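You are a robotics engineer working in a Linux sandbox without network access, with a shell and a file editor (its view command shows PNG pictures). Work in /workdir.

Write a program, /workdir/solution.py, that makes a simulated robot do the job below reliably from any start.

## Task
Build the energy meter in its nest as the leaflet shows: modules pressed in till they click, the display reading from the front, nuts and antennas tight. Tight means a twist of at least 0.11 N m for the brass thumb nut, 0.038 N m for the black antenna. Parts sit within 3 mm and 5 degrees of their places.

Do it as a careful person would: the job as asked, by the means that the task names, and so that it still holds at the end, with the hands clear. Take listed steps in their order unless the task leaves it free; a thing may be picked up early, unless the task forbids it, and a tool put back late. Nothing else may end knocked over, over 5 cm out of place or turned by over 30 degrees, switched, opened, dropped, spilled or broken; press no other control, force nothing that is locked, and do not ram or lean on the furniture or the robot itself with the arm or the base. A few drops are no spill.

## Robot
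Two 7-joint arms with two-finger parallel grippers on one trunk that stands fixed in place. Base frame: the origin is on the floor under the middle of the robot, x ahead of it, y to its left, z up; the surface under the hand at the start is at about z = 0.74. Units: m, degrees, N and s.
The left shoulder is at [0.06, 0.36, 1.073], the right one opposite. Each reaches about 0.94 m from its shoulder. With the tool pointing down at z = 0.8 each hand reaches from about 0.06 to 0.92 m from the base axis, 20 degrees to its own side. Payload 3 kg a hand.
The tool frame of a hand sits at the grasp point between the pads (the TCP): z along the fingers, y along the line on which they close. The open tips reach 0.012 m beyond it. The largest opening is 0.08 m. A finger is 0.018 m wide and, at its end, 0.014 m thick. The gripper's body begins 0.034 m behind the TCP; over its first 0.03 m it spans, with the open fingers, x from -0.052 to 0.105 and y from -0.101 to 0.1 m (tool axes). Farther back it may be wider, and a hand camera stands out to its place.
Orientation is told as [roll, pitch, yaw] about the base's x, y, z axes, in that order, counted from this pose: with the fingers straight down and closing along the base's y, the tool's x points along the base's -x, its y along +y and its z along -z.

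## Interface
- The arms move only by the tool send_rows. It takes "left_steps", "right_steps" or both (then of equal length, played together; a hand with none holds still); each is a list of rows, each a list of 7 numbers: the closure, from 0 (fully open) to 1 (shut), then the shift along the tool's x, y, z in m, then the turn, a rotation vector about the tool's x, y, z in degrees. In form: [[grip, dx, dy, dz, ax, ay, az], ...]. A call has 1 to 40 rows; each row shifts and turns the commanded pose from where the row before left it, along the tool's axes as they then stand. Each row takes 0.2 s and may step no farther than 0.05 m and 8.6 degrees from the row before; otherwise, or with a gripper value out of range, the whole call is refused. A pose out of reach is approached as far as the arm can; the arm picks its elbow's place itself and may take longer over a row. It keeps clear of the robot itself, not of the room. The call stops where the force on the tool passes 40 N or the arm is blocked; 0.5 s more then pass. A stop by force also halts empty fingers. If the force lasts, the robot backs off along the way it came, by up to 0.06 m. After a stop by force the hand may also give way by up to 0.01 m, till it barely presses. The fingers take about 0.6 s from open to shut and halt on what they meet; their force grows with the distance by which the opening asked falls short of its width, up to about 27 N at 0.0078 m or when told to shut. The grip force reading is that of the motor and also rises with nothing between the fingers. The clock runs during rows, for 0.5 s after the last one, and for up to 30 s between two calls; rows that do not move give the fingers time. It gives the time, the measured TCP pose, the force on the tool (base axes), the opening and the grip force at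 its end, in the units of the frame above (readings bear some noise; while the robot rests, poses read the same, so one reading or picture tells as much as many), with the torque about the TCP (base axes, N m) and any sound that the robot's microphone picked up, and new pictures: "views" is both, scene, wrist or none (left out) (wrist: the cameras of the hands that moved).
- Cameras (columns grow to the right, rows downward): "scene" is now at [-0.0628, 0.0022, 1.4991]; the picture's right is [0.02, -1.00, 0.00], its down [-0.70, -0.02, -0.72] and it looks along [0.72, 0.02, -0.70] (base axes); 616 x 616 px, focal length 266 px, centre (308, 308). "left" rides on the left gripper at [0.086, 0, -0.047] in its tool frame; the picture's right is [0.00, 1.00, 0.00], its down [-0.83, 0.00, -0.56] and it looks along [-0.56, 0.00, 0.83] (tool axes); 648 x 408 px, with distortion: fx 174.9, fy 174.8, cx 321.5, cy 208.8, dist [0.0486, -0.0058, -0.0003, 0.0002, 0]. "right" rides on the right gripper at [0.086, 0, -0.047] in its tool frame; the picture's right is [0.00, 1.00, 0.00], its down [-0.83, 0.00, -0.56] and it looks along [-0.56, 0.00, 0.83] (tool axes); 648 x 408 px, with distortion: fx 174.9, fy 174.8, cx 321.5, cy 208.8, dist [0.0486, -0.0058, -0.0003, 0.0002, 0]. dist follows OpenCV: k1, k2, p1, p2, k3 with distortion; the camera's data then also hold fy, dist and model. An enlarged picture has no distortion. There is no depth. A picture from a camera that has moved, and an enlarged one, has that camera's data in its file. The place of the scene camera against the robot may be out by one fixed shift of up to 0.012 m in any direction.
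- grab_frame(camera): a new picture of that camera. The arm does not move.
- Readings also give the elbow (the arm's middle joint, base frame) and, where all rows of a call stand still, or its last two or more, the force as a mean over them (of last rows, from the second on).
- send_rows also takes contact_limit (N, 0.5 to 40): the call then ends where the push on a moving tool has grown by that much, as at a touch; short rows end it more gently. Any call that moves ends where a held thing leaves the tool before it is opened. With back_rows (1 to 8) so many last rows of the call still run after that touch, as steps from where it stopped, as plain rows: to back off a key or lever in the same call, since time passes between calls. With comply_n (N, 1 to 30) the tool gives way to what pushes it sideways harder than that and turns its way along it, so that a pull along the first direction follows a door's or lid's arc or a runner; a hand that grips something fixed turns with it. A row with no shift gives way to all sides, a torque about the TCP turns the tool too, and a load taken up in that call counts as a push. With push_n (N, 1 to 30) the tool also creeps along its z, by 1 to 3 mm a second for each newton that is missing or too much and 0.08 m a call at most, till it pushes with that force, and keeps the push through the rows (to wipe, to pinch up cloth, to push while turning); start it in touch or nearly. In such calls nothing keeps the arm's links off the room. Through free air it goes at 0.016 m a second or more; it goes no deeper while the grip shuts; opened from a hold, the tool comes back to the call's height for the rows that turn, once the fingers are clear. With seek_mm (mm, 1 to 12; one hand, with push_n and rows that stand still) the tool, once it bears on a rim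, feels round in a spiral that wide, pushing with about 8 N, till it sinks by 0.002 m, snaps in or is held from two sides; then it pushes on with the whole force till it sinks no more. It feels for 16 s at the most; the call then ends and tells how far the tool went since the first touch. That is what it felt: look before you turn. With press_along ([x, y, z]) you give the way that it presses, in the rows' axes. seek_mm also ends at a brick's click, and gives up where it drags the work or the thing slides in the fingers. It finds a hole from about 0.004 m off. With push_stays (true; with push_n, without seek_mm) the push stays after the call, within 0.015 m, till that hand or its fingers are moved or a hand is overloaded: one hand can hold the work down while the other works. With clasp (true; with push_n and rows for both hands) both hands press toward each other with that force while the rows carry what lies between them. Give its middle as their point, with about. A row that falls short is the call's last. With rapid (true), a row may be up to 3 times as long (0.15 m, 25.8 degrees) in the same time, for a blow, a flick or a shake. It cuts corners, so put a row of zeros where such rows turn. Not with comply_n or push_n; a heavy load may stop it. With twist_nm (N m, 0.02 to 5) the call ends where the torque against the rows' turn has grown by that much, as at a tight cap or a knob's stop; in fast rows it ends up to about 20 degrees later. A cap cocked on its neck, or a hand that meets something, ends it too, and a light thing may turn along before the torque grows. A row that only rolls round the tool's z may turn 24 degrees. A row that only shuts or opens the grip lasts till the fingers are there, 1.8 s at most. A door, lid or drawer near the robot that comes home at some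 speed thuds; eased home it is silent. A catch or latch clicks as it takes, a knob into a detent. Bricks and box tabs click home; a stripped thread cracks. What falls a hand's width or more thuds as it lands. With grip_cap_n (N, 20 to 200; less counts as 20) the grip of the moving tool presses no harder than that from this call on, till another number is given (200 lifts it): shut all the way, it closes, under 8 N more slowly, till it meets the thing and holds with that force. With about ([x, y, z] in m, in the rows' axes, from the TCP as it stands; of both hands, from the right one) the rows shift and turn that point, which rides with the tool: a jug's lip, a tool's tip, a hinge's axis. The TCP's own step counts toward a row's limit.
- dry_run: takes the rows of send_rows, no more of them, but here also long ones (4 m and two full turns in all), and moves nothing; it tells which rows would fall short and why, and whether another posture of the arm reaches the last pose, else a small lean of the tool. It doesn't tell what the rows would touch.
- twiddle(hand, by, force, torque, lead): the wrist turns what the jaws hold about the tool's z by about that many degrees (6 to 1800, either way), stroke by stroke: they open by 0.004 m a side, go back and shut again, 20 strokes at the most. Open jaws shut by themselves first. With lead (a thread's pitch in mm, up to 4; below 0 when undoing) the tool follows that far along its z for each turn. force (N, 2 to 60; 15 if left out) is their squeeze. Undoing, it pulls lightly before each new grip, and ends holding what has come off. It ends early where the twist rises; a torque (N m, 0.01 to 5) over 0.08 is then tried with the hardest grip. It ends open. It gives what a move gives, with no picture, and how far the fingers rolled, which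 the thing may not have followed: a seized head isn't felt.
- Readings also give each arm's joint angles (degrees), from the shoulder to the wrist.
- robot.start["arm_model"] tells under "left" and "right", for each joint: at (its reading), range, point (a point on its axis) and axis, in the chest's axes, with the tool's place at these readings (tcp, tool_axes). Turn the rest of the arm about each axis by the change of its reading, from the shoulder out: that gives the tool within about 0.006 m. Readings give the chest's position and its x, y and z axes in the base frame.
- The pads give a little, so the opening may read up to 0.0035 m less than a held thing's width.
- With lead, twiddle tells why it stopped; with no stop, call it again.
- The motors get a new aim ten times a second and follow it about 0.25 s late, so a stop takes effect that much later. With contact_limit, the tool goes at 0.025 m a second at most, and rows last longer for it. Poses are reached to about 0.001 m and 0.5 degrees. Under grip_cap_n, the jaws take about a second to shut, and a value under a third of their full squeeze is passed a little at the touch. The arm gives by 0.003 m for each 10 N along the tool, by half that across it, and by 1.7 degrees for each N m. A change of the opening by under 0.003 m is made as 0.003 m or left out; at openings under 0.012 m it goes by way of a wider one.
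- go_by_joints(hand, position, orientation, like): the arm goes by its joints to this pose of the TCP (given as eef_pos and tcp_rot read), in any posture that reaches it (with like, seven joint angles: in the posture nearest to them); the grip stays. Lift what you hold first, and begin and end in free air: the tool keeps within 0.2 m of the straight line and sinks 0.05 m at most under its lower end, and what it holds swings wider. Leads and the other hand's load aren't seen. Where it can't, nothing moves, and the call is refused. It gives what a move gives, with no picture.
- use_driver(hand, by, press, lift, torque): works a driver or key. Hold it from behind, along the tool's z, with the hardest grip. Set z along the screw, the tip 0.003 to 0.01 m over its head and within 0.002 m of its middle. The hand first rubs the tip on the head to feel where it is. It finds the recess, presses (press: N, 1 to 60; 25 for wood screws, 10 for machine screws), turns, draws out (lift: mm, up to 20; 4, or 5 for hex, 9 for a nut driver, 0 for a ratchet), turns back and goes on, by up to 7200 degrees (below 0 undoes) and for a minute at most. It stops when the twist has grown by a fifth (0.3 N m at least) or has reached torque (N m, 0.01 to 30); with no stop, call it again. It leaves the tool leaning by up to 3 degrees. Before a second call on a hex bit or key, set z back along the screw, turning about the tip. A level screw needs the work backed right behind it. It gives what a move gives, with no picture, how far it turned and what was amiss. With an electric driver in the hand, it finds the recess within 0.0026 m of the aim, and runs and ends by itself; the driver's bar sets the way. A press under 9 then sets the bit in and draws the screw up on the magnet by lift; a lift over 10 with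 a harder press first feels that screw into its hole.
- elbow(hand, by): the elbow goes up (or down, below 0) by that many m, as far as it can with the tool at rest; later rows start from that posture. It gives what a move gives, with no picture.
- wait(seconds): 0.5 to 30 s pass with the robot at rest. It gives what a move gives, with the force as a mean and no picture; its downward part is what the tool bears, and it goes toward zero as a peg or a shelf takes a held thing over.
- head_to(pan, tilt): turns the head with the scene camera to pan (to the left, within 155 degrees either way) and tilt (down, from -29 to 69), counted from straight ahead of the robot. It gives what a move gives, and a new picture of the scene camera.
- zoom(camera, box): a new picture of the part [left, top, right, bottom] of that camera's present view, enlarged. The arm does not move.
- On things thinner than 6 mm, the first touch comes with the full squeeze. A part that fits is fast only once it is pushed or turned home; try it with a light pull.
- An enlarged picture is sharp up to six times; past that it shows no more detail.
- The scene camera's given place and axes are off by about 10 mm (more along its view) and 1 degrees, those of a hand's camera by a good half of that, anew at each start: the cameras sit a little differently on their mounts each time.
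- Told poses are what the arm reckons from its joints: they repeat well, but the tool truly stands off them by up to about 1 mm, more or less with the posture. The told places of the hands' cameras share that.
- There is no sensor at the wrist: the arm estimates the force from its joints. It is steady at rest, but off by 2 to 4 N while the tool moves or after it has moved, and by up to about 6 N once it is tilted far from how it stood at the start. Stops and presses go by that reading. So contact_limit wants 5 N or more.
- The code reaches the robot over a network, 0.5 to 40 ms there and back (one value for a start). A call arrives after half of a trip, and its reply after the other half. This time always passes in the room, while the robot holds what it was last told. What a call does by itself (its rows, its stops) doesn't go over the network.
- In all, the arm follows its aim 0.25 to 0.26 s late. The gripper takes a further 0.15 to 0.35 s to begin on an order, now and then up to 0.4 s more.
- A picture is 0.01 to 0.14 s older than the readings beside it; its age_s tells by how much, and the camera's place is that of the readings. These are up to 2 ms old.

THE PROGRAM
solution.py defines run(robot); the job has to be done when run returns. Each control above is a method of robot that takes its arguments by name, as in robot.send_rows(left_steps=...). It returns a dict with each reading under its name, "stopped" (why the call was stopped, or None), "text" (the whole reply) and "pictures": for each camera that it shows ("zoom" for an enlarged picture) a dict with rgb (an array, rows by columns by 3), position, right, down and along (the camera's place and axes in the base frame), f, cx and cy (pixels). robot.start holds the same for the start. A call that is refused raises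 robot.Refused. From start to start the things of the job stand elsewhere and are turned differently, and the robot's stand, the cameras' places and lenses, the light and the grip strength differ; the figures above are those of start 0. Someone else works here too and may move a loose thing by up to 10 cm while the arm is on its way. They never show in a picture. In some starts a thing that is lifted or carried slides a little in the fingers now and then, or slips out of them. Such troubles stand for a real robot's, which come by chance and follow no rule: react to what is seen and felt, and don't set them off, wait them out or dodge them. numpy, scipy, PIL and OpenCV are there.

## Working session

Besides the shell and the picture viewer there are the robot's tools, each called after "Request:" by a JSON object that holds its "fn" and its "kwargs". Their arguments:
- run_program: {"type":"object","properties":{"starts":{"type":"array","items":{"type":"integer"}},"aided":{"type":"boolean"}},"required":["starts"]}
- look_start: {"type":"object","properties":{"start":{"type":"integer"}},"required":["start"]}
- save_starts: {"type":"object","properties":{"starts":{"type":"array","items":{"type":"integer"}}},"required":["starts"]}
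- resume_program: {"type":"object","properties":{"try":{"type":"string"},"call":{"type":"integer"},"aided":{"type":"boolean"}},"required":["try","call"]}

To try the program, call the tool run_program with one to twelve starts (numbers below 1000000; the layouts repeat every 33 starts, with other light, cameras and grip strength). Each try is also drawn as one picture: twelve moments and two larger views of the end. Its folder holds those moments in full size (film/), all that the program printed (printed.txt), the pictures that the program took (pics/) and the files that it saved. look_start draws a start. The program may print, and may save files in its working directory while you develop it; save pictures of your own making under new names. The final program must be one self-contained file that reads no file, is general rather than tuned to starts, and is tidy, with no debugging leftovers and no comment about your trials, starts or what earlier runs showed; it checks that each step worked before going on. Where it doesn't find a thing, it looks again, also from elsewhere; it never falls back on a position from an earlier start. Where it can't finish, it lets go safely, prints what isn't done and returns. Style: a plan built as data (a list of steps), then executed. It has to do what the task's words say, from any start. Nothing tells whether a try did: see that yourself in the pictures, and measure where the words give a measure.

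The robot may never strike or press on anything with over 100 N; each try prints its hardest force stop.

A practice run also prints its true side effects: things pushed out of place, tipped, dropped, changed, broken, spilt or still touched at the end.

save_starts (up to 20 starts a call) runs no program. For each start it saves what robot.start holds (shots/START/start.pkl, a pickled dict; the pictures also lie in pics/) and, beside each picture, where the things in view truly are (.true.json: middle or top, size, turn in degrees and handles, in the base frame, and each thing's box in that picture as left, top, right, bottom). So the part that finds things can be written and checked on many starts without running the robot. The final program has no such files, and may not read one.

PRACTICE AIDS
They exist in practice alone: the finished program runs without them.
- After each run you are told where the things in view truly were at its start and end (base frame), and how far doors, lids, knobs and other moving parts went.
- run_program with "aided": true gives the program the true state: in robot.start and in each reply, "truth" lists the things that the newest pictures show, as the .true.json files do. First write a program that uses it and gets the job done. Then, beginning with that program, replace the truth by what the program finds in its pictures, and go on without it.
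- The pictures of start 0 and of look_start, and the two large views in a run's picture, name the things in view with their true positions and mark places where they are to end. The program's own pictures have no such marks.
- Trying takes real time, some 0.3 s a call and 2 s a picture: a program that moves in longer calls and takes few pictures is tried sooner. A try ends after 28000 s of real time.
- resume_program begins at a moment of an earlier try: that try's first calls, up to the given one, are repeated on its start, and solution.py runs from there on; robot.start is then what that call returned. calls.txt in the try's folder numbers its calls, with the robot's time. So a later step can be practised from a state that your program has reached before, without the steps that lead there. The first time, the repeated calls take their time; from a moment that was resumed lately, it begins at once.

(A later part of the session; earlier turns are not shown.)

```bash
cd /workdir/dev; cat src/30_arm.py src/40_parts.py src/45_bench.py
```

```text
# ---------------------------------------------------------------- the robot

FULL_GAP = 80.0
TIP, PAD_TOP, PAD_HALF = 12.0, -5.4, 8.7
CAMERA_AXES = np.array([[0, -0.8267, -0.5626], [1, 0, 0], [0, -0.5626, 0.8267]])
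CAMERA_AT = np.array([86.0, 0.0, -47.0])

# The hand without its fingers: body, rear box, camera, camera bracket, wrist.
HAND = np.array([box(21, 102, (-56, -33.5)), box(31, 104, (-105, -56)), box((-53, -28), 20, (-110, -45.5)),
                 shift(89, 0, -68) @ turn("y", -32) @ box(12.7, 14, 12.7), box((20, 95), 15, (-105, -72)),
                 box(52, 52, (-260, -100))])

# The finger on the tool's +y side, with y counted from its pad: its solid, and the edges that the hand's camera sees.
FINGER = np.array([box(PAD_HALF, (0, 14.4), (PAD_TOP, TIP)), shift(0, 16, -13) @ turn("x", 30) @ box(10.3, 3.8, 8.5),
                   box(10.5, (16, 26), (-35, -20))])
FINGER_EDGES = np.array([
    [(-8.59, 8.2, -5.52), (-8.54, 0.3, -5.33)], [(-8.5, 8.1, -5.7), (8.5, 8.09, -5.67)],
    [(8.67, 9.5, -5.2), (8.69, 9.55, 9.0)], [(7.19, 9.9, 11.29), (7.08, 1.0, 11.16)],
    [(8.7, 14.49, -5.3), (8.44, 14.48, 8.4)], [(8.72, 15.69, -5.4), (10.08, 24.04, -20.05)],
    [(-9.12, 8.04, -5.64), (-10.33, 16.45, -20.21)],
])


def fingers(gap):
    return np.concatenate([turn("z", a) @ shift(0, gap / 2, 0) @ FINGER for a in (0, 180)])


def finger_edges(gap):
    return np.vstack([line(*(ends + [0, gap / 2, 0]) * [1, side, 1], 14) for ends in FINGER_EDGES for side in (1, -1)])


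def camera_pose(picture):
    """The camera's pose as the robot tells it."""
    pose = shift(*np.asarray(picture["position"]) * 1000)
    u, _, vt = np.linalg.svd(np.array([picture[k] for k in ("right", "down", "along")], float).T)
    pose[:3, :3] = u @ vt
    return pose


class Camera:
    """A camera that takes enlarged pictures, with its mounting error and its colour cast taken out."""

    def __init__(self, robot, name):
        self.robot, self.name = robot, name
        self.lens = robot.start["pictures"][name]
        self.size = np.array(self.lens["rgb"].shape[1::-1])
        self.error = np.eye(4)
        self.gain = np.full(3, 1 / 255, np.float32)

    def frame(self, told, points):
        """The corners of the part of the whole picture that shows the points, from that told pose."""
        q = apply(inv(told @ self.error), points)
        flat = q[:, :2] / np.maximum(q[:, 2:], 5.0)
        k1, k2 = self.lens.get("dist", (0, 0))[:2]
        r2 = np.minimum((flat ** 2).sum(1, keepdims=True), 5.0)
        pixels = flat * (1 + k1 * r2 + k2 * r2 ** 2) * self.lens["f"] + [self.lens["cx"], self.lens["cy"]]
        return pixels.min(0), pixels.max(0)

    def zoom(self, low, high):
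        """The told pose of the camera, and a picture of that part of its view."""
        least = self.size / 13
        half, middle = np.maximum((high - low) / 2, least), np.clip((low + high) / 2, least, self.size - least)
        part = np.r_[np.maximum(middle - half, 0), np.minimum(middle + half, self.size)]
        picture = self.robot.zoom(camera=self.name, box=np.round(part, 1).tolist())["pictures"]["zoom"]
        told = camera_pose(picture)
        centre = np.array([picture["cx"], picture["cy"]]) - 0.5
        return told, View(picture["rgb"].astype(np.float32) * self.gain, told @ self.error, picture["f"], centre)

    def balance(self, view, points, true_colour):
        """Set the colours right by points that mostly show a known colour."""
        self.gain = self.gain * np.float32(true_colour / np.median(sample(view.rgb, view.pixels(points[view.shows(points)])), axis=0))


class Arm:
    """One arm: its motions, its gripper and its camera."""

    def __init__(self, robot, name):
        self.robot, self.name = robot, name
        self.side = 1 if name == "left" else -1
        chest = np.array(robot.start["chest position"]) * 1000
        self.shoulder = chest + np.array(robot.start["arm_model"][name]["point"][0]) * 1000
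        self.park = tool_pose((380, self.side * 480, 1000))
        self.camera = Camera(robot, name)
        self.offsets = []
        self.opening = FULL_GAP
        self.read(robot.start)
        self.aim = self.pose.copy()

    def read(self, reply):
        self.reply = reply
        self.pose = shift(*np.array(reply[self.name + "_eef_pos"]) * 1000)
        self.pose[:3, :3] = Rotation.from_euler("xyz", reply[self.name + "_tcp_rot"], degrees=True).as_matrix() @ DOWN[:3, :3]
        self.gap = reply[self.name + "_finger_gap"] * 1000
        self.force = np.array(reply[self.name + "_contact_force"])
        return reply

    def strain(self, poses):
        """How near each pose of the tool is to the limits of the arm with its elbow up: 0 at ease, over 1 out of reach."""
        def dot(a, b):
            return (a * b).sum(-1, keepdims=True)

        z = poses[:, :3, 2]
        flange = poses[:, :3, 3] - 207 * z - self.shoulder
        forearm = unit(unit(flange * [1, 1, 0]) - 0.45 * UP)
        for _ in range(5):
            out = unit(forearm - z * dot(forearm, z))
            wrist = flange - 88 * out
            span = np.clip(np.sqrt(dot(wrist, wrist)), 100, 719)
            dip = np.arccos((span ** 2 + 392.8 ** 2 - 326.6 ** 2) / (2 * span * 392.8)) + np.radians(12.1)
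            across = unit(np.cross(UP, wrist))
            forearm = unit(wrist) * np.cos(dip) + np.cross(across, unit(wrist)) * np.sin(dip)
        bend, twist = np.degrees(np.arccos(np.clip([dot(forearm, z), dot(np.cross(out, z), across)], -1, 1)))
        roll = self.side * np.degrees(np.arctan2(dot(out, poses[:, :3, 1]), -dot(out, poses[:, :3, 0])))
        limits = [(span - 670) / 38, (360 - span) / 90, (32 - bend) / 20, (twist - 70) / 45, (45 - np.abs(wrap(roll + 135))) / 22]
        return np.maximum(np.max(limits, axis=0)[:, 0], 0)

    def unwound(self, pose):
        """The tool's angles, the yaw counted so that turning between two of them keeps within the wrist's range."""
        angles = tool_angles(pose)
        out = pose[:3, 3] - self.shoulder
        middle = np.degrees(np.arctan2(out[1], out[0])) - 45 * self.side
        angles[0] = middle + wrap(angles[0] - middle)
        return angles

    def between(self, a, b, step):
        """Poses from a to b that speed up and slow down, step apart at the most."""
        first, last = (np.r_[pose[:3, 3], self.unwound(pose)] for pose in (a, b))
        rows = max(np.linalg.norm((last - first)[:3]) / step, np.abs(last - first)[3:].sum() / 8.0)
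        if rows <= 1:
            return [b]
        index = np.arange(int(np.ceil(rows)) + 2)
        speed = np.minimum((np.minimum(index, index[::-1]) + 0.5) / 2, 1.0)
        return [tool_pose(x[:3], *x[3:]) for x in first + np.outer(np.cumsum(speed) / speed.sum(), last - first)]

    def play(self, poses, **options):
        """Send the poses as rows; the reply tells why they stopped, if they did."""
        closure = float(np.clip(1 - self.opening / FULL_GAP, 0, 1))
        for first in range(0, len(poses), 40):
            rows = []
            for pose in poses[first:first + 40]:
                step = inv(self.aim) @ pose
                rows.append([closure, *np.round(step[:3, 3] / 1000, 6).tolist(), *np.round(rotvec(step), 4).tolist()])
                self.aim = pose
            self.read(self.robot.send_rows(**{self.name + "_steps": rows}, **options))
            if self.reply["stopped"]:
                break
        distance, turned = apart(self.aim, self.pose)
        if self.reply["stopped"] or "push_n" in options or "comply_n" in options or distance > 4 or turned > 2:
            self.aim = self.pose.copy()
        return self.reply

    def go(self, *goals, step=45.0):
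        """Move through free air by way of the goals."""
        self.play([pose for a, b in zip((self.aim, *goals), goals) for pose in self.between(a, b, step)])
        distance, turned = apart(self.pose, goals[-1])
        if self.reply["stopped"] or distance > 4 or turned > 2:
            raise Trouble(f"the {self.name} arm fell short: {self.reply['stopped']}")

    def feel(self, goal, limit, step=4.0):
        """Move slowly till the goal is reached or the push grows by limit newtons; whether something was touched."""
        return bool(self.play(self.between(self.aim, goal, step), contact_limit=limit)["stopped"])

    def settle(self):
        """Rest a moment, and bring the reckoning of the commanded pose closer to the measured one."""
        self.read(self.robot.wait(seconds=0.5))
        miss = np.r_[self.pose[:3, 3] - self.aim[:3, 3], rotvec(self.pose @ inv(self.aim))]
        self.aim = nudged(self.aim, 0.4 * miss)

    def grip(self, opening, rows=1, **options):
        self.opening = opening
        return self.play([self.aim] * rows, **options)

    def mount(self):
        """The pose of the camera in the tool's frame, as the robot tells it."""
        pose = shift(*(np.mean(self.offsets, axis=0) if self.offsets else CAMERA_AT))
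        pose[:3, :3] = CAMERA_AXES
        return pose

    def look(self, points):
        """An enlarged picture of the points, from where the arm rests."""
        told, view = self.camera.zoom(*self.camera.frame(self.pose @ self.mount(), points))
        self.offsets.append(apply(inv(self.pose), told[:3, 3]))
        view.tool = told @ inv(self.mount())
        view.screen = view.tool @ fingers(self.gap)
        return view

    def calibrate(self):
        """Find how the camera sits on its mount, from the edges of the fingers at two openings."""
        views, edges = [], []
        for opening in (FULL_GAP, 24.0):
            self.grip(opening, rows=5)
            self.settle()
            view = self.look(corners(self.pose @ box(20, opening / 2 + 26, (-25, 19))))
            views.append(View(view.rgb, np.eye(4), view.f, view.centre))
            edges.append(finger_edges((opening + self.gap) / 2))
        edges = {id(view): placed(inv(self.mount()), some) for view, some in zip(views, edges)}
        shifts = np.array(list(itertools.product(np.arange(-15, 15.1, 1.5), repeat=3)))
        support = sum(edge_support(view, edges[id(view)][::3] + np.c_[shifts, 0 * shifts][:, None]) for view in views)
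        fit = fit_pose(views, lambda view, _: edges[id(view)], np.eye(4), [10, 10, 10, 1, 1, 1], (2, 1.5, 1, 0.6, 0.4, 0.3),
                       start=shift(*shifts[support.argmax()]))
        if fit.share < 0.55:
            raise Trouble(f"the {self.name} camera does not see the fingers")
        self.camera.error = inv(fit.pose)


# ---------------------------------------------------------------- the parts
# A board's frame lies in the middle of its top face with x toward the terminal or the antenna sockets.
# A small part's frame lies in its middle with z up; on the meter, its x runs along the boards.

@dataclass(eq=False)
class Kind:
    """What a part looks like, how it may lie, and where the fingers may take it.

    colours pairs a colour with points at which it shows. rests are the turns in which the part lies on a level
    surface, alike those that leave it as it is. A grip for fitting it is a point on its top, the width there along y,
    and how far the finger tips reach below that point.
    """
    name: str
    solid: np.ndarray
    edges: object
    colours: list
    rests: list
    alike: list
    grips: list
    round: bool = False
    flat: bool = False

    @cached_property
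    def hull(self):
        return corners(self.solid)

    @cached_property
    def radius(self):
        return np.linalg.norm(self.hull, axis=1).max()


def colour(hue=(0, 360), saturation=(0, 1), value=(0, 9)):
    """The test for a colour in a picture that is balanced so that the bare table is a grey of about 0.6."""
    return lambda hsv: np.all((hsv >= [hue[0], saturation[0], value[0]]) & (hsv <= [hue[1], saturation[1], value[1]]), axis=-1)


GREEN = colour((95, 150), (0.45, 1), (0.08, 9))
PURPLE = colour((245, 300), (0.4, 1), (0.08, 9))
ORANGE = colour((15, 45), (0.5, 1), (0.25, 9))
BLUE = colour((198, 232), (0.64, 1), (0.12, 9))
BRASS = colour((32, 75), (0.35, 1), (0.1, 9))
BROWN = colour((10, 48), (0.2, 1), (0.06, 0.55))
BLACK = colour(value=(0, 0.2))
WHITE = colour(saturation=(0, 0.25), value=(0.3, 9))

LEVEL = [np.eye(4)]
HALF_TURNS = [turn("z", a) for a in (0, 180)]
SPINS = [turn("z", a) for a in range(0, 360, 15)]
STUDS = [(-80, 21), (-80, -21), (50, 21), (50, -21)]
POSTS = [(78, 18), (78, -18)]


def spots(x, y, z):
    return np.array(list(itertools.product(*(np.atleast_1d(v) for v in (x, y, z)))), float)


def board_edges(sockets, eye):
    out = [oblong((0, 0, 0), 90, 28, 16, 0.06)]
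    out += [arc((*stud, 0), radius, 14) for stud in STUDS for radius in (5.3, 3.0)]
    for x, half_x, half_y in sockets:
        out += [walls((x, 0), (half_x + 2.2, half_y + 2.2), 0, 3.6, eye, count=5),
                walls((x, 0), (half_x + 0.5, half_y + 0.5), 0, 3.6, eye, inside=True, count=5)]
    return np.vstack(out)


def power_edges(eye):
    return np.vstack([board_edges([(-54, 11, 17), (-22, 7, 10), (2, 7, 10), (26, 7, 10)], eye),
                      block((73, 0, 7.5), (9, 20, 7.5), eye)])


def logic_edges(eye):
    return np.vstack([board_edges([(-48, 20, 13), (22, 15, 11)], eye), rim((-10, 0, 10.7), 6.3, eye, near=False),
                      *(flanks(post, 3.1, 4, 9, eye, 4) for post in POSTS)])


def cover_edges(eye):
    return np.vstack([oblong((0, 0, 0), 73, 28, 16, 0.06), oblong((-33, 0, 0), 18, 11), oblong((21.25, 10.65, 0), 30, 6.05),
                      *(arc((x, y, 0), 3.1, 14) for x, y, _ in spots((-65, 65), (-21, 21), 0))])


def antenna_edges(eye):
    return np.vstack([flanks((0, 0), 5.9, -29, -15, eye, 5), flanks((0, 0), 5.3, -11, 33, eye, 12),
                      rim((0, 0, -38), 5.7, eye, near=True), rim((0, 0, -30.2), 5.9, eye, near=True),
                      rim((0, 0, 36), 4.6, eye, near=False, half=1.0)])


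def nest_edges(eye):
    out = [oblong((0, 0, 0), 96, 33, 16)]
    for stud in STUDS:
        out += [flanks(stud, 2.5, 10, 43, eye), rim((*stud, 4.4), 5.3, eye, near=True, count=6), arc((*stud, 57), 1.4, 6)]
    return np.vstack(out)


def module(name, half, colours, face=None, rounding=0.5, alike=LEVEL):
    """A block that is pressed into a socket; face gives the half sizes of an oblong on its top."""
    def edges(eye):
        marks = [oblong((0, 0, half[2]), *face, 6)] if face and eye[2] > half[2] else []
        return np.vstack([block(np.zeros(3), half, eye, rounding), *marks])
    grips = [((0, 0, half[2]), 2 * half[1], bite) for bite in (8.5, 7, 5.5)]
    return Kind(name, np.array([box(*half)]), edges, colours, [*LEVEL, turn("y", 90), turn("x", 90)], alike, grips)


def turned(name, radius, half, bites, edges, colours, alike=SPINS):
    return Kind(name, np.array([box(radius, radius, half)]), edges, colours, [*LEVEL, turn("y", 90)],
                alike, [((0, 0, half), 2 * radius, bite) for bite in bites], round=True)


def board(name, solid, edges, colours, grips):
    return Kind(name, np.array(solid), edges, colours, LEVEL, LEVEL, grips, flat=True)


BARE = spots((-70, -35, 0, 35, 60), (-24, 24), 0)
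POWER = board("power board", [box(90, 28, (-1.6, 0)), box((-67.2, 35.2), 12.2, (0, 3.8)), box((-67.2, -40.8), 19.2, (0, 3.8)),
                              box((64, 82), 20, (0, 15))],
              power_edges, [(GREEN, BARE), (ORANGE, spots((67, 79), (-15, 0, 15), 15))],
              [((x, 0, 0), 56, bite) for bite in (4.2, 2.8) for x in (-15, 5, -35)] + [((73, 0, 15), 40, 10)])
LOGIC = board("logic board", [box(90, 28, (-1.6, 0)), box((-70.2, 39.2), 15.2, (0, 3.8)), box((-16.3, -3.7), 6.3, (0, 10.7)),
                              box((73.5, 82.5), 22.5, (0, 9.5))],
              logic_edges, [(PURPLE, BARE), (BRASS, spots(78, (-18, 18), (3, 6))), (BLACK, spots((-12, -8), (-3, 3), 8))],
              [((x, 0, 0), 56, bite) for bite in (4.2, 2.8) for x in (-15, 5, -35)] + [((-10, 0, 10.7), 12.6, 8)])
COVER = board("cover", [box(73, 28, (-18, 0))], cover_edges,
              [(WHITE, spots((-58, -12, 25, 58), (-22, 22), 0)), (colour((200, 240), (0.35, 1)), spots((-7, 49.5), (6, 10, 15), 0))],
              [((x, 0, 0), 56, 7) for x in (0, 20, -20)])
SUPPLY = module("supply module", (11, 17, 8), [(BLACK, spots((-7, 0, 7), (-12, 12), (-4, 6)))])
TRANSFORMER = module("transformer", (7, 10, 9.5), [(BLUE, spots((-5, 5), (-7, 0, 7), (-7, 0, 7)))], rounding=0.9, alike=HALF_TURNS)
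DISPLAY = module("display", (20, 13, 6.5), [(WHITE, spots((-18, 0, 18), (-11, 11), (-4, 6)))], face=(17.6, 10.6))
RADIO = module("radio module", (15, 11, 6.2), [(lambda hsv: BROWN(hsv) | WHITE(hsv), spots((-11, 0, 11), (-7, 7), (-4, 4))),
                                                (BROWN, spots((-12, 12), (-8, 8), -4))], face=(12.8, 8.8))
SPACER = turned("spacer", 6, 12, (13, 10), lambda eye: tube(6, 2.9, 12, eye), [(WHITE, spots((-3, 3), (-3, 3), (-9, -4, 1)))],
                [*SPINS, *(pose @ turn("y", 180) for pose in SPINS)])
NUT = turned("thumb nut", 9, 6.5, (9.5, 7.5), lambda eye: tube(8.9, 2.7, 6.5, eye, 0.6), [(BRASS, spots((-5, 5), (-5, 5), (-4, 0, 5)))])
ANTENNA = turned("antenna", 5.9, 38, (18,), antenna_edges, [(BLACK, spots((-2, 2), (-2, 2), (-20, -5, 10, 25))), (BRASS, spots((-3, 3), (-3, 3), -37))])
NEST = board("nest", [box(104, 41, (-9, 0)), *(shift(*stud, 0) @ box(2.5, 2.5, (0, 57)) for stud in STUDS)], nest_edges,
             [(WHITE, spots((-60, -20, 20), (-15, 15), 0))], [])


# ---------------------------------------------------------------- the bench
# The bench's frame lies on the table under the middle of the nest, with x toward the leaflet and y to the left.

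TABLE_HEIGHT = 740.0
MAT = box((-123, 135), 349, (0, 8))
MAT_COLOUR = np.array([0.27, 0.415, 0.58])
NEST_ON_BENCH = shift(0, 0, 17) @ turn("z", -90)
FIXTURES = np.array([
    box(600, 900, (-50, 0)), MAT,
    *(shift(-34, -160 - 48 * k, 8) @ box(2, 2, (0, 9)) for k in range(4)),  # pegs for the spacers
    *(shift(-85, -155 - 52 * k, 8) @ box(2, 2, (0, 6)) for k in range(4)),  # pegs for the nuts
    *(shift(x, y, 8) @ box(20, 4, (0, 9)) for x, y, _ in spots((5, 90), (190, 270), 0)),  # rails for the boards
    box((-147, 350), (-700, -389), (0, 81)), box((-110, 330), (-700, -420), (0, 145)),  # bin, and what is heaped in it
    box((-150, 320), (390, 700), (0, 70)),  # tray
])
LEAFLET_ON_BENCH = shift(176, 0, 0) @ turn("y", 27)
LEAFLET = np.array([box((0, 90), 209, (0, 305)), turn("y", -27) @ box((3, 195), 209, (0, 5))])
OPEN_TABLE = np.array([box((-395, 340), 389, 999), box((-395, -148), 520, 999)])


def within(solid, point):
    return bool((np.abs(np.linalg.inv(solid) @ np.r_[point, 1])[..., :3].max(-1) <= 1).any())


def bench_edges(eye):
    nest = placed(NEST_ON_BENCH, nest_edges(apply(inv(NEST_ON_BENCH), eye)))
    return np.vstack([oblong((6, 0, 8), 129, 349, 40, 0.04), nest])


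def floor_at(bench, point):
    """The point of the table or the mat that lies under a point."""
    x, y, _ = apply(inv(bench), point)
    return apply(bench, (x, y, 8 if within(MAT, (x, y, 4)) else 0))
```

```bash
cd /workdir/dev; cat src/50_finding.py src/60_planning.py; cat rec.py dv.py p lay.py; cat t_plan.py t_survey.py t_close.py d_collect.py; ls /workdir /workdir/runs
```

```text
# ---------------------------------------------------------------- finding things in pictures

def seen_edges(edges):
    """The edges of a shape as fit_pose asks for them."""
    return lambda view, pose: edges(apply(inv(pose), view.eye))


def resting(kind, attitude, floor):
    """The pose of a part that is turned so and touches the floor under its origin."""
    pose = attitude.copy()
    pose[:3, 3] = floor - UP * (kind.hull @ attitude[2, :3]).min()
    return pose


class Matcher:
    """Slides a part's outline and colours over a picture, up to reach mm from a place."""

    def __init__(self, kind, view, centre, reach):
        self.kind, self.grain = kind, max(0.6, kind.radius / 36)
        self.step = np.degrees(2.5 * self.grain / kind.radius)
        self.patch = view.aimed_at(centre, reach + 1.3 * kind.radius + 6, self.grain)
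        self.slack = int(reach / self.grain)
        self.hsv = cv2.cvtColor(self.patch.rgb, cv2.COLOR_RGB2HSV)
        self.tints = [test(self.hsv) for test, _ in kind.colours]

    @cached_property
    def windows(self):
        layers = np.concatenate([edge_maps(self.patch), self.tints], dtype=np.float32)
        return np.lib.stride_tricks.sliding_window_view(layers, 2 * (2 * self.slack + 1,), (1, 2))

    def gather(self, layer, pixels):
        column, row = np.clip(np.rint(pixels).astype(int) - self.slack, 0, self.windows.shape[1] - 1).T
        return self.windows[layer, row, column].mean(0)

    def match(self, pose):
        """The best place for a part that is turned so and lies that high."""
        patch = self.patch
        pixels, normals = edge_normals(patch, placed(pose, self.kind.edges(apply(inv(pose), patch.eye))))
        score = self.gather(np.rint(np.arctan2(normals[:, 1], normals[:, 0]) * 8 / np.pi).astype(int) % 8, pixels)
        tint = [self.gather(8 + i, patch.pixels(apply(pose, points))) for i, (_, points) in enumerate(self.kind.colours)]
        score = score * (0.15 + 0.85 * tint[0]) * (0.5 + 0.5 * np.mean(tint, axis=0))
        row, column = np.unravel_index(score.argmax(), score.shape)
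        found = pose.copy()
        found[:3, 3] = patch.at_height(patch.pixels(pose[:3, 3]) + [column - self.slack, row - self.slack], pose[2, 3])
        return Fit(found, float(score.max()))

    def level(self, floor):
        """The best match for each way in which the part can rest on a level floor."""
        kind, out = self.kind, []
        for rest in kind.rests:
            period = 1 if kind.round and rest[2, 2] > 0.9 else 360 if kind.round or kind.flat else 180
            poses = [resting(kind, turn("z", yaw) @ rest, floor) for yaw in np.arange(0, period, 1.5 * self.step)]
            for pose in poses:
                pose[:3, 3] = self.patch.at_height(self.patch.centre, pose[2, 3])
            out.append(best(map(self.match, poses)))
        return out

    def tilted(self, fit):
        """Improve a match by tipping and lifting the part."""
        steps = np.array(list(itertools.product((0,), (0,), *4 * [(-1, 0, 1)]))) * [0, 0, 0.06 * self.kind.radius, 1.5, 1.5, 1]
        for size in (1, 1, 0.5):
            fit = best(self.match(nudged(fit.pose, size * step * np.repeat([1, self.step], 3))) for step in steps)
        return fit


def best(fits):
    return max(fits, key=lambda fit: fit.share)


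def mosaic(views):
    """One picture made of several that a camera took from one place."""
    f = max(view.f for view in views)
    flat = np.vstack([(np.array([(0, 0), view.rgb.shape[1::-1]]) - view.centre) / view.f for view in views])
    width, height = (np.ptp(flat, axis=0) * f).astype(int)
    out = View(np.zeros((height, width, 3), np.float32), views[0].pose, f, -flat.min(0) * f)
    for view in views:
        scale = f / view.f
        warp = np.c_[scale * np.eye(2), out.centre - scale * view.centre]
        cv2.warpAffine(view.rgb, warp, (width, height), out.rgb, cv2.INTER_LINEAR, cv2.BORDER_TRANSPARENT)
    return out


def blobs(view, height):
    """Points at that height where the picture differs from what lies round about, the plainest first."""
    middle = view.at_height(np.array(view.rgb.shape[1::-1]) / 2, height)
    shrink = min(0.8 / view.scale(middle), 1.0)
    small = cv2.resize(np.clip(view.tones * 14, 0, 255).astype(np.uint8), None, fx=shrink, fy=shrink, interpolation=cv2.INTER_AREA)
    odd = cv2.GaussianBlur(np.linalg.norm(small.astype(np.float32) - cv2.medianBlur(small, 41), axis=2), (0, 0), 3)
    rows, columns = np.nonzero((odd == ndimage.maximum_filter(odd, 9)) & (odd > 5))
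    order = np.argsort(-odd[rows, columns])
    return view.at_height((np.c_[columns, rows][order] + 0.5) / shrink, height)


def detect(kind, view, bench, places, known):
    """The parts of a kind that the picture shows near the places, the likeliest first; known is a solid of other things."""
    found, tried = [], np.empty((0, 3))
    reach = 1.1 * kind.radius + 2 if kind is not ANTENNA else 25
    for place in places[~hidden(places, view.eye, known)]:
        if within(bench @ OPEN_TABLE, place) and np.all(np.linalg.norm(tried - place, axis=1) > 0.5 * reach):
            tried = np.vstack([tried, place])
            matcher = Matcher(kind, view, place, reach)
            if all(tint.sum() * matcher.grain ** 2 > area for tint, area in zip(matcher.tints, (0.3 * kind.radius ** 2, 12))):
                fit = best(matcher.level(floor_at(bench, place)))
                if fit.share > 0.2:
                    found.append(best(Matcher(kind, view, fit.pose[:3, 3], 0.2 * kind.radius + 3).level(floor_at(bench, fit.pose[:3, 3]))))
    out = []
    for fit in sorted(found, key=lambda fit: -fit.share):
        if kind.flat and not out:
            fit = Matcher(kind, view, fit.pose[:3, 3], 20).tilted(fit)
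        if not hidden(fit.pose[None, :3, 3], view.eye, known)[0]:
            out.append(fit)
            known = np.concatenate([known, fit.pose @ kind.solid])
    return out


def locate(kind, view, bench, place, reach):
    """The pose of a loose part that lies within reach mm of a place in a close picture."""
    edges = seen_edges(kind.edges)
    first = best(Matcher(kind, view, place, reach).level(floor_at(bench, place)))
    matcher = Matcher(kind, view, first.pose[:3, 3], 0.2 * kind.radius + 3)
    options = []
    for fit in matcher.level(floor_at(bench, first.pose[:3, 3])):
        if fit.share > 0.5 * first.share:
            for start, tilt in [(fit, 0.5), (matcher.tilted(fit), 8)]:
                spread = [9, 9, 0.4 + tilt / 2, tilt, tilt, 9]
                pose = fit_pose([view], edges, start.pose, spread, matcher.grain * np.array([2.5, 1.5, 1])).pose
                share = fit_pose([view], edges, start.pose, spread, (0.7, 0.5), start=pose)
                options.append(Fit(share.pose, share.share * matcher.match(share.pose).share * (1 if tilt < 1 else 0.9)))
    return best(options or [first])


def face_picture(view, pose, half, grain=0.1):
    """The brightness of the oblong about a pose's origin, as seen square on; x runs to the right and y upward."""
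    x, y = np.meshgrid(np.arange(-half[0], half[0], grain), np.arange(half[1], -half[1], -grain))
    return sample(view.rgb, view.pixels(apply(pose, np.stack([x, y, 0 * x], -1))))


# ---------------------------------------------------------------- planning grasps and moves

ROOM = 3.2  # between an open finger and the part that it is about to take
FACES = [np.eye(4), turn("y", 90), turn("y", -90), turn("x", 90), turn("x", -90), turn("y", 180)]


@dataclass
class Grasps:
    """Ways to hold a kind of part: the tool's poses in its frame, their widths and costs, and which suit fitting it."""
    poses: np.ndarray
    widths: np.ndarray
    costs: np.ndarray
    straight: np.ndarray


@cache
def grasps_for(kind):
    rows = [(shift(*top) @ DOWN @ half_turn @ shift(0, 0, bite - TIP), width, 0.1 * rank, True)
            for rank, (top, width, bite) in enumerate(kind.grips) for half_turn in HALF_TURNS]
    for frame in [] if kind.flat else [np.eye(4), turn("x", 90)] + [turn("z", 90)] * (not kind.round):
        half = np.abs(apply(inv(frame), kind.hull)).max(0)
        line_contact = kind.round and frame[2, 2] > 0.5
        face = spots(np.arange(-1, 1.1) if line_contact else np.arange(0.5 - half[0], half[0]), 0, np.arange(0.5 - half[2], half[2]))
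        leans = np.add.outer((0, 90, 180, 270), (0, 12, -12, 24, -24, 35, -35, 40, -40)).ravel()
        anchors = spots((-6, -3, 0, 3, 6), 0, np.arange(-3, 4) * max(3.0, half[2] / 3.5))
        for lean, anchor in itertools.product(leans if half[1] < 25 else (), anchors):
            pose = shift(*anchor) @ turn("y", lean) @ DOWN @ shift(0, 0, -7)
            x, _, z = apply(inv(pose), face).T
            hold = np.sum((np.abs(x) < PAD_HALF - 0.5) & (z > PAD_TOP) & (z < TIP - 1)) / (33 if line_contact else 140)
            if hold > 0.36 and z.min() > -28 and anchor @ pose[:3, 2] < 1:
                cost = 0.1 + 0.8 * max(1 - hold, 0) + 0.02 * abs(x.mean()) + 0.3 * (kind.round and not line_contact)
                rows += [(half_turn @ frame @ pose if frame[2, 2] > 0.5 else frame @ half_turn @ pose, 2 * half[1], cost, False)
                         for half_turn in HALF_TURNS]
    return Grasps(*map(np.array, zip(*rows)))


def hand_costs(arms, tools, gaps, obstacles):
    """What it costs each arm to have its tool at each pose with the fingers that far open; infinite where it can't."""
    costs = np.full((len(arms), len(tools)), np.inf)
    usable = np.flatnonzero((tools[:, 2, 2] < -np.cos(np.radians(57))) & (np.abs(tools[:, 2, 1]) < 0.56))
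    strain = np.array([arm.strain(tools[usable]) for arm in arms])
    usable, strain = usable[strain.min(0) < 1], strain[:, strain.min(0) < 1]
    room = np.zeros(len(usable))
    for gap in np.unique(gaps[usable]):
        some = gaps[usable] == gap
        room[some] = clearance(tools[usable[some], None] @ fingers(gap), obstacles) - 0.9
    clear = room > 0
    room[clear] = np.minimum(room[clear], (clearance(tools[usable[clear], None] @ HAND, obstacles) - 2) / 2)
    cost = 0.5 * strain ** 2 + 0.5 * np.exp(-np.abs(room) / 1.5) + 0.5 * (1 + tools[usable, 2, 2]) + tools[usable, 2, 1] ** 2
    costs[:, usable] = np.where((strain < 1) & (room > 0), cost, np.inf)
    return costs


@dataclass
class Move:
    """A part, posed as start, is taken by an arm whose tool stands at grasp in the part's frame, and brought to goal."""
    arm: Arm
    start: np.ndarray
    grasp: np.ndarray
    width: float
    goal: np.ndarray
    last: bool
    cost: float


def plan_move(arms, kind, pose, target, fitting, stages, obstacles):
    """The first move of the cheapest way to bring a part to its target; on the way it may be set down at stages.

    For fitting, the last move must hold the part straight from above.
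    """
    grasps = grasps_for(kind)

    def costs(poses, only=slice(None)):
        tools = np.array(poses)[:, None] @ grasps.poses[only]
        gaps = np.broadcast_to(grasps.widths[only] + 2 * ROOM, tools.shape[:2]).ravel()
        out = np.full((len(poses), len(arms), len(grasps.poses)), np.inf)
        out[..., only] = hand_costs(arms, tools.reshape(-1, 4, 4), gaps, obstacles).reshape(len(arms), len(poses), -1).swapaxes(0, 1)
        return out

    def cheapest(start_costs, goals, goal_costs, last):
        total = start_costs.min(0) + grasps.costs + goal_costs.min(0) + 1
        a, g = np.unravel_index(total.argmin(), total.shape)
        return Move(arms[a], starts[start_costs[:, a, g].argmin()], grasps.poses[g], grasps.widths[g],
                    goals[goal_costs[:, a, g].argmin()], last, total[a, g])

    starts, targets = [squared(kind, pose) @ alike for alike in kind.alike], [target @ alike for alike in kind.alike]
    start_costs, target_costs = costs(starts), costs(targets, grasps.straight if fitting else slice(None))
    moves = [cheapest(start_costs, targets, target_costs, True)]
    for floor in stages:
        if min(move.cost for move in moves) < (2.6 if len(moves) == 1 else 6):
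            break
        faces = LEVEL if kind.flat else [face for face in FACES if not kind.round or abs(face[2, 1]) < 0.5]
        stops = [resting(kind, turn("z", yaw) @ face, floor) for face in faces for yaw in range(0, 360, 30)]
        stop_costs, onward = costs(stops), target_costs.min(0)
        for _ in range(3):
            rest = (stop_costs + grasps.costs + onward).min(axis=(1, 2))[:, None, None] + 1
            onward = np.minimum(onward, (stop_costs + rest).min(0))
        moves.append(cheapest(start_costs, stops, stop_costs + rest, False))
    move = min(moves, key=lambda move: move.cost)
    if move.cost == np.inf:
        raise Trouble(f"no hand gets at the {kind.name}")
    return move


def squared(kind, pose):
    """The pose of a lying round part, spun about its axis so that its y is level; any other pose as it is."""
    if not kind.round or abs(pose[2, 2]) > 0.95:
        return pose
    return pose @ turn("z", np.degrees(np.arctan2(pose[2, 1], pose[2, 0])))


def raised(pose, height):
    return shift(0, 0, height) @ pose


def route(arm, goal, solid, obstacles):
    """The lowest way up, across and down to the goal on which the hand with this solid keeps well clear."""
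    start = arm.aim
    for height in np.arange(min(start[2, 3], goal[2, 3]), 1100, 15):
        ends = [raised(pose, max(height - pose[2, 3], 0)) for pose in (start, goal)]
        poses = np.array([ends[0], *arm.between(*ends, 20)])
        if clearance(poses[:, None] @ solid, obstacles).min() > 14:
            return [end for end, pose in zip(ends, (start, goal)) if end[2, 3] > pose[2, 3] + 0.1 or pose is goal] + [goal]
    raise Trouble(f"the {arm.name} arm has no clear way")


def viewpoint(arms, point, distance, yaw, slant, obstacles):
    """An arm and a pose from which its camera sees the point, with about that yaw and that far from straight down."""
    options = spots(np.arange(-180, 180, 20), (0, -15, -30, 15), (5, 20, 35))
    tools = np.array([tool_pose((0, 0, 0), yaw + swing, pitch) for swing, pitch, _ in options])
    rays = tools[:, :3, 2] * np.cos(np.radians(options[:, 2:])) - tools[:, :3, 0] * np.sin(np.radians(options[:, 2:]))
    tools[:, :3, 3] = point - distance * rays - tools[:, :3, :3] @ CAMERA_AT
    solid = np.concatenate([HAND, fingers(30), fingers(FULL_GAP)])
    blocked = [hidden(point[None], point - distance * ray, obstacles)[0] for ray in rays]
    cost = np.abs(options[:, 0]) / 60 + np.abs(options[:, 1]) / 60 + np.abs(np.degrees(np.arccos(-rays[:, 2])) - slant) / 20
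    cost = np.where(clearance(tools[:, None] @ solid, obstacles) > 15, cost + 3 * np.array(blocked), np.inf)
    strain = np.array([arm.strain(tools) for arm in arms])
    cost = np.where(strain < 0.9, cost + strain + 2 * np.arange(len(arms))[:, None], np.inf)
    a, i = np.unravel_index(cost.argmin(), cost.shape)
    if cost[a, i] < np.inf:
        return arms[a], tools[i]
    if distance > 350:
        raise Trouble("no hand's camera gets a view of the place")
    return viewpoint(arms, point, 1.25 * distance, yaw, slant, obstacles)


# ---- dev recorder
import pickle as _pk, sys as _sys, time as _time
class Rec:
    def __init__(s,robot):
        s._r=robot; s.start=robot.start; s.Refused=robot.Refused; s.n=0; s.f=open('calls.pkl','wb'); s.k=0
        _pk.dump(('start',{},s._slim(robot.start)),s.f)
    def _slim(s,r):
        r=dict(r); r['pictures']={k:{a:b for a,b in p.items() if a!='rgb'} for k,p in (r.get('pictures') or {}).items()}; return r
    def __getattr__(s,name):
        def call(**kw):
            s.n+=1
            r=getattr(s._r,name)(**kw); _pk.dump((name,kw,s._slim(r)),s.f); s.f.flush(); return r
        return call
def keep(name,view,**more):
    d=dict(vars(view)); d['rgb']=cv2.imencode('.png',np.clip(view.rgb*255,0,255).round().astype(np.uint8))[1]; d.update(more); _pk.dump(d,open(name+'.view','wb'))
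import pickle,sys,cv2,numpy as np,glob,os
sys.path.insert(0,'/workdir/dev')
from mont import mont
import lib
from lib import *
np.set_printoptions(precision=2,suppress=True,linewidth=160)
def load(f):
    d=pickle.load(open(f,'rb')); rgb=cv2.imdecode(d.pop('rgb'),1).astype(np.float32)/255
    v=View(rgb,d.pop('pose'),d.pop('f'),d.pop('centre'),d.pop('screen',np.empty((0,4,4))),d.pop('tool')); v.more=d; v.name=os.path.basename(f)[:-5]; return v
def bgr(v,up=1):
    im=np.ascontiguousarray(np.clip(v.rgb*255,0,255).astype(np.uint8)[...,::-1])
    return cv2.resize(im,None,fx=up,fy=up,interpolation=cv2.INTER_CUBIC) if up!=1 else im
def upright(v,im,label=None):
    if v.tool is not None: im=im[::-1,::-1].copy()
    cv2.putText(im,label or getattr(v,'name',''),(5,18),0,0.6,(0,0,255),2); return im
def dots(v,im,pts,col=(0,255,255),up=1,r=1):
    for p in v.pixels(np.asarray(pts)[:,:3]): cv2.circle(im,tuple(int(round(c*16)) for c in (p+.5)*up-.5),int(r*16),col,-1,cv2.LINE_AA,4)
    return im
def show(vs,cols=2,scale=1.0,out='/tmp/m.png'):
    mont([upright(v,bgr(v)) for v in vs],cols,out,scale,False)
def drawn(v,kind,pose,im=None,col=(0,255,255),up=1):
    if im is None: im=bgr(v,up)
    e=placed(pose,(kind.edges if hasattr(kind,'edges') else kind)(apply(inv(pose),v.eye))); return dots(v,im,e[v.shows(e[:,:3])],col,up)
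def desc(T):
    return f'{T[:3,3].round(1)} yaw {heading(T):.1f} tilt {angle(T[:3,2],UP):.1f}'
if __name__=='__main__':
    show([load(f) for f in sys.argv[3:]],int(sys.argv[1]),float(sys.argv[2]))
#!/bin/bash
cd /workdir/dev; PYTHONPATH=$PYTHONPATH:/workdir/dev exec python3 "$@"
import json,numpy as np,pickle
def layout(n):
    t=json.load(open(f'/workdir/shots/{n}/pics/000_scene.true.json'))
    t=t if isinstance(t,list) else t.get('things',t)
    return t
def nest_of(truth):
    nuts=[t['centre'] for t in truth if 'nut' in t['name'] and t['yaw']==-90]
    first=[t['centre'] for t in truth if 'nut' in t['name']]
    k=[i for i,c in enumerate(first) if c in nuts][0]
    return np.array([first[k][0]*1000+85,first[k][1]*1000+52*k+155,757]).round()
if __name__=='__main__':
  for n in range(20):
    t=layout(n)
    try: c=nest_of(t)
    except Exception as e: print(n,'?',len(t)); c=np.array([645,-10,757])
    s=f'{n} nest {c[0]:.0f},{c[1]:.0f}: '
    for a in t:
        p=np.array(a['centre'])*1000-[c[0],c[1],0]; nm=a['name'].split(); k={'spacer':'S','transformer':'T','nut':'N','cover':'C'}.get(nm[-1],nm[0][:3])
        if a['yaw']==-90 and a['tilt']==0: continue
        s+=f"{k}({p[0]:.0f},{p[1]:.0f},{p[2]-740:.0f}"+(f" y{a['yaw']:.0f}" if k not in 'SN' or a['tilt'] else '')+(f" t{a['tilt']}" if a['tilt'] else '')+') '
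    print(s)
from dv import *
from lay import *
import time,types
K={'power':POWER,'logic':LOGIC,'cover':COVER,'radio':RADIO,'display':DISPLAY,'supply':SUPPLY,'nut':NUT,'spacer':SPACER,'transformer':TRANSFORMER,'antenna':ANTENNA}
def kindof(t): return [k for n,k in K.items() if n in t['name']][0]
def truthposes(kind,t):
    """candidate poses"""
    c=np.array(t['centre'])*1000; Z=turn('z',t['yaw']); tl=t['tilt']
    if kind.flat:
        return [shift(*c)@Z@shift(0,0,-(kind.hull[:,2].max()+kind.hull[:,2].min())/2)]
    if tl==0: return [shift(*c)@Z]
    if tl==180: return [shift(*c)@Z@turn('x',180)]
    h=np.diff(t['foot_top_z'])[0]*1000
    if kind is SPACER: return [shift(*c)@Z@turn('y',90)]
    # yaw is that of the x axis unless vertical
    if h>18: return [shift(*c)@Z@turn('x',s*tl) for s in (1,-1)]
    return [shift(*c)@Z@turn('y',s*tl) for s in (1,-1)]
NESTS={0:(645,-10),7:(695,140),11:(645,-60)}
if __name__=='__main__':
  s=pickle.load(open('/workdir/shots/0/start.pkl','rb')); rb=types.SimpleNamespace(start=s); arms=[Arm(rb,'left'),Arm(rb,'right')]
  for k in K.values(): t=time.time(); print(k.name,len(grasps_for(k).poses),'%.1f'%(time.time()-t))
  for n in map(int,sys.argv[1:]):
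    tr=layout(n); N=nest_of(tr); B=shift(N[0],N[1],740); nest=B@NEST_ON_BENCH
    parts=[[kindof(t),truthposes(kindof(t),t)[n%2-1]] for t in tr]
    T={POWER:[(0,0,6)],SUPPLY:[(-54,0,14)],TRANSFORMER:[(x,0,15.5) for x in (-22,2,26)],SPACER:[(*s,18) for s in STUDS],LOGIC:[(0,0,31.6)],DISPLAY:[(-48,0,38.1)],RADIO:[(22,0,38)],COVER:[(-15,0,49.6)],NUT:[(*s,56.1) for s in STUDS]}
    fixed=np.concatenate([B@FIXTURES,B@shift(0,20,0)@LEAFLET_ON_BENCH@LEAFLET,nest@NEST.solid])
    print('layout',n,N)
    for k,ts in T.items():
        for p,tg in zip([p for p in parts if p[0] is k],ts):
            tg=nest@shift(*tg); obs=np.concatenate([fixed]+[q[1]@q[0].solid for q in parts if q is not p]); out=''; t0=time.time()
            for it in range(5):
                try: m=plan_move(arms,k,p[1],tg,True,[np.array([440,y,740.]) for y in (-80,60,-200)],obs)
                except Trouble as e: out+=' FAIL '+desc(inv(B)@p[1]); break
                out+=f' [{m.arm.name[0]} {tool_angles(m.start@m.grasp).round()[:2]}>{tool_angles(m.goal@m.grasp).round()[:2]} c{m.cost:.1f}]'; p[1]=m.goal
                if m.last: break
            p[1]=tg
            if it or 'FAIL' in out: print('  ',k.name,out,'%.1fs'%(time.time()-t0))
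from dv import *
import time
def prep(st):
    R=f'../runs/008_start{st}/'; N=pickle.load(open(R+'nest.pkl','rb')); B=shift(N[0],N[1],740)
    vs=[load(R+f'scene{i}.view') for i in range(5)]+[load(R+'scene_all.view')]
    m=mosaic(vs[::-1]); 
    f=fit_pose(vs[-1:],seen_edges(bench_edges),B,[30,30,15,1,1,1],(25,15,8,4))
    f=fit_pose([m],seen_edges(bench_edges),B,[30,30,15,1,1,1],(4,3,2,1,1),start=f.pose)
    m.pose=B@inv(f.pose)@m.pose
    m=replace(m,rgb=m.rgb*(MAT_COLOUR/np.median(sample(m.rgb,m.pixels(apply(B,spots(np.arange(-110,120,10),np.arange(-330,330,10),8)))),0)).astype(np.float32))
    return m,B,pickle.load(open(R+'truth.pkl','rb'))

if __name__=='__main__':
  ims=[]
  for st in (0,8):
    m,B,truth=prep(st); im=bgr(m)
    t=time.time(); P=blobs(m,B[2,3]+16); print(len(P),time.time()-t); dots(m,im,P,(0,0,255),r=3)
    known=np.concatenate([B@FIXTURES[2:],B@shift(0,20 if st else -20,0)@LEAFLET_ON_BENCH@LEAFLET,B@NEST_ON_BENCH@NEST.solid[:1]])
    for kind,n in ((POWER,1),(LOGIC,1),(COVER,1),(TRANSFORMER,3),(NUT,4),(ANTENNA,2),(SUPPLY,1),(DISPLAY,1),(RADIO,1),(SPACER,4)):
        t=time.time(); res=detect(kind,m,B,P,known); print(kind.name,'%.1fs'%(time.time()-t))
        for i,f in enumerate(res[:n+2]):
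            print('   %.2f'%f.share,desc(f.pose))
            if i<n: drawn(m,kind,f.pose,im); known=np.concatenate([known,f.pose@kind.solid])
    ims.append(im)
  mont(ims,1,rot=False,scale=0.8)
from t_plan import *
ims=[];faces=[]
for st in (0,8):
    R=f'../runs/008_start{st}/'; N=pickle.load(open(R+'nest.pkl','rb')); B=shift(N[0],N[1],740); gain={}
    for h in ('left','right'):
        v=load(R+f'nest_{h}0.view'); P=apply(B,spots(np.arange(-110,120,5),np.arange(-150,150,5),8)); gain[h]=np.float32(MAT_COLOUR/np.median(sample(v.rgb,v.pixels(P[v.shows(P)])),0))
        for nm in glob.glob(R+f'nest_{h}*.view'):
            v=load(nm); v.screen=v.tool@fingers(80); f=fit_pose([v],seen_edges(nest_edges),B@NEST_ON_BENCH,[3,3,3,.3,.3,2],(3,2,1,.7,.5)); print(v.name,desc(f.pose),f.share)
    for fn in sorted(glob.glob(R+'*.view')):
        v=load(fn); t=v.more.get('truth')
        if not t: continue
        v.rgb*=gain[v.more['hand']]; v.screen=v.tool@fingers(80); k=kindof(t); t0=time.time()
        f=locate(k,v,B,np.array(t['centre'])*1000+[3,-3,0],15)
        print(v.name,desc(f.pose),'%.2f'%f.share,'|',np.array(t['centre'])*1000,t['yaw'],t['tilt'],'%.1fs'%(time.time()-t0))
        p=v.aimed_at(f.pose[:3,3],k.radius*1.2,k.radius/130); ims.append(upright(v,drawn(p,k,f.pose)))
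        if k in (TRANSFORMER,SUPPLY,RADIO,DISPLAY):
            for D in (np.eye(4),turn('x',180)):
                T=f.pose@D; h=k.hull.max(0)
                if apply(inv(T),v.eye)[2]>h[2]+20:
                    a=face_picture(v,T@shift(0,0,h[2]),h[:2]+2); a=np.clip(a/a.mean()*0.4,0,1)
                    if k is TRANSFORMER: g=a.mean(2); a=np.clip(.5+3*(g/cv2.GaussianBlur(g,(0,0),25)-1),0,1)[...,None].repeat(3,2)
                    faces.append((a[...,::-1]*255).astype(np.uint8))
mont(ims,6,'/tmp/m1.png',rot=False); mont(faces,5,rot=False,scale=.8)
def viewpoint(arm,P,dist,yaws,pitches=(0,-15,-30,-40)):
    for pitch in pitches:
        for yaw in yaws:
            T=tool_pose((0,0,0),yaw,pitch); cam=T@arm.lens()
            d=T[:3,:3]@unit(np.array([-0.62,0,0.78])); T[:3,3]=P-d*dist-cam[:3,3]
            if arm.reaches(T): return T
def run(robot):
    _sys.stdout=open('log.txt','w',buffering=1)
    robot=Rec(robot); truth=robot.start['truth']; _pk.dump(truth,open('truth.pkl','wb'))
    L,R=arms=Arm(robot,'left'),Arm(robot,'right')
    nuts=[t['centre'] for t in truth if 'nut' in t['name'] and t['yaw']==-90]
    first=[t['centre'] for t in truth if 'nut' in t['name']]
    k=[i for i,c in enumerate(first) if c in nuts][0]
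    nest=np.array([first[k][0]*1000+85,first[k][1]*1000+52*k+155,757]); print('nest',nest); _pk.dump(nest,open('nest.pkl','wb'))
    park=lambda a: tool_pose((330,a.side*480,1000),0)
    for a in arms:
        a.go(tool_pose((520,a.side*200,1000),0,30))
        try: f=a.calibrate(); print(a.name,f.x.round(2),f.share,f.spread.round(2))
        except Trouble as e: print(e)
        a.grip(80); a.go(park(a))
    sc=Camera(robot,'scene'); told=camera_pose(sc.lens)
    keep('scene_all',sc.zoom(told,corners((260,400,0),nest+[40,0,0]))[1])
    for i,(x,y) in enumerate([(-110,-270),(150,-270),(-110,0),(150,0),(-30,250)]): keep(f'scene{i}',sc.zoom(told,corners((150,150,0),nest+[x,y,0]))[1])
    def tall(a,T): 
        up=a.aim.copy(); up[2,3]=max(up[2,3],900); T2=T.copy(); T2[2,3]=max(T[2,3],900); a.go(up,T2,T); a.settle()
    for a in arms:
        for yaw in (-90*a.side,0):
            T=viewpoint(a,nest+[0,15,25],190,[yaw],(15,0,-15))
            if T is None: continue
            tall(a,T); keep(f'nest_{a.name}{yaw}',a.look(corners((45,105,32),nest+[0,0,28])))
        for i,t in enumerate(truth):
            P=np.array(t['centre'])*1000; big=t['size'][0]>0.1
            if (a is L)!=bool(big or P[1]>0): continue
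            az=np.degrees(np.arctan2(*(P-a.shoulder)[1::-1]))
            yaws=[[0,az]]
            if 'transformer' in t['name'] and P[0]<nest[0]+90 and P[1]>nest[1]-290:
                yaws=[[y] for y in (t['yaw']+90*k for k in range(4))]
            if 'nut' in t['name'] and t['yaw']==-90 and i<15: continue
            for j,ys in enumerate(yaws):
                T=viewpoint(a,P,230 if big else 150,ys,(15,0,-15) if big else (0,-15,-30))
                if T is None: print('no view',t); continue
                tall(a,T); h=105 if big else 28
                keep(f'{t["name"].split()[-2 if "module" in t["name"] or "board" in t["name"] else -1]}_{i}_{j}',a.look(corners((h,h,10),P)),truth=t,hand=a.name)
        T=viewpoint(a,nest+[100,0,30],220,[0,30*a.side],(0,-15))
        if T is not None: tall(a,T); keep(f'antenna_{a.name}',a.look(corners((15,45,45),nest+[100,0,28])))
        if a is R:
            for j,(x,y,yaw) in enumerate([(-130,-250,0),(-20,-200,-50),(-100,-400,20)]):
                tall(a,tool_pose(nest+[x,y,260],yaw,-5)); keep(f'bin{j}',a.look(corners((260,130,50),nest+[90,-340,30])))
        tall(a,park(a))
/workdir:
dev
pics
runs
shots
solution.py
start0

/workdir/runs:
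001_start0
003_start0
004_start0
005_start0
006_start0
007_start0
008_start0
008_start8
009_start0
```

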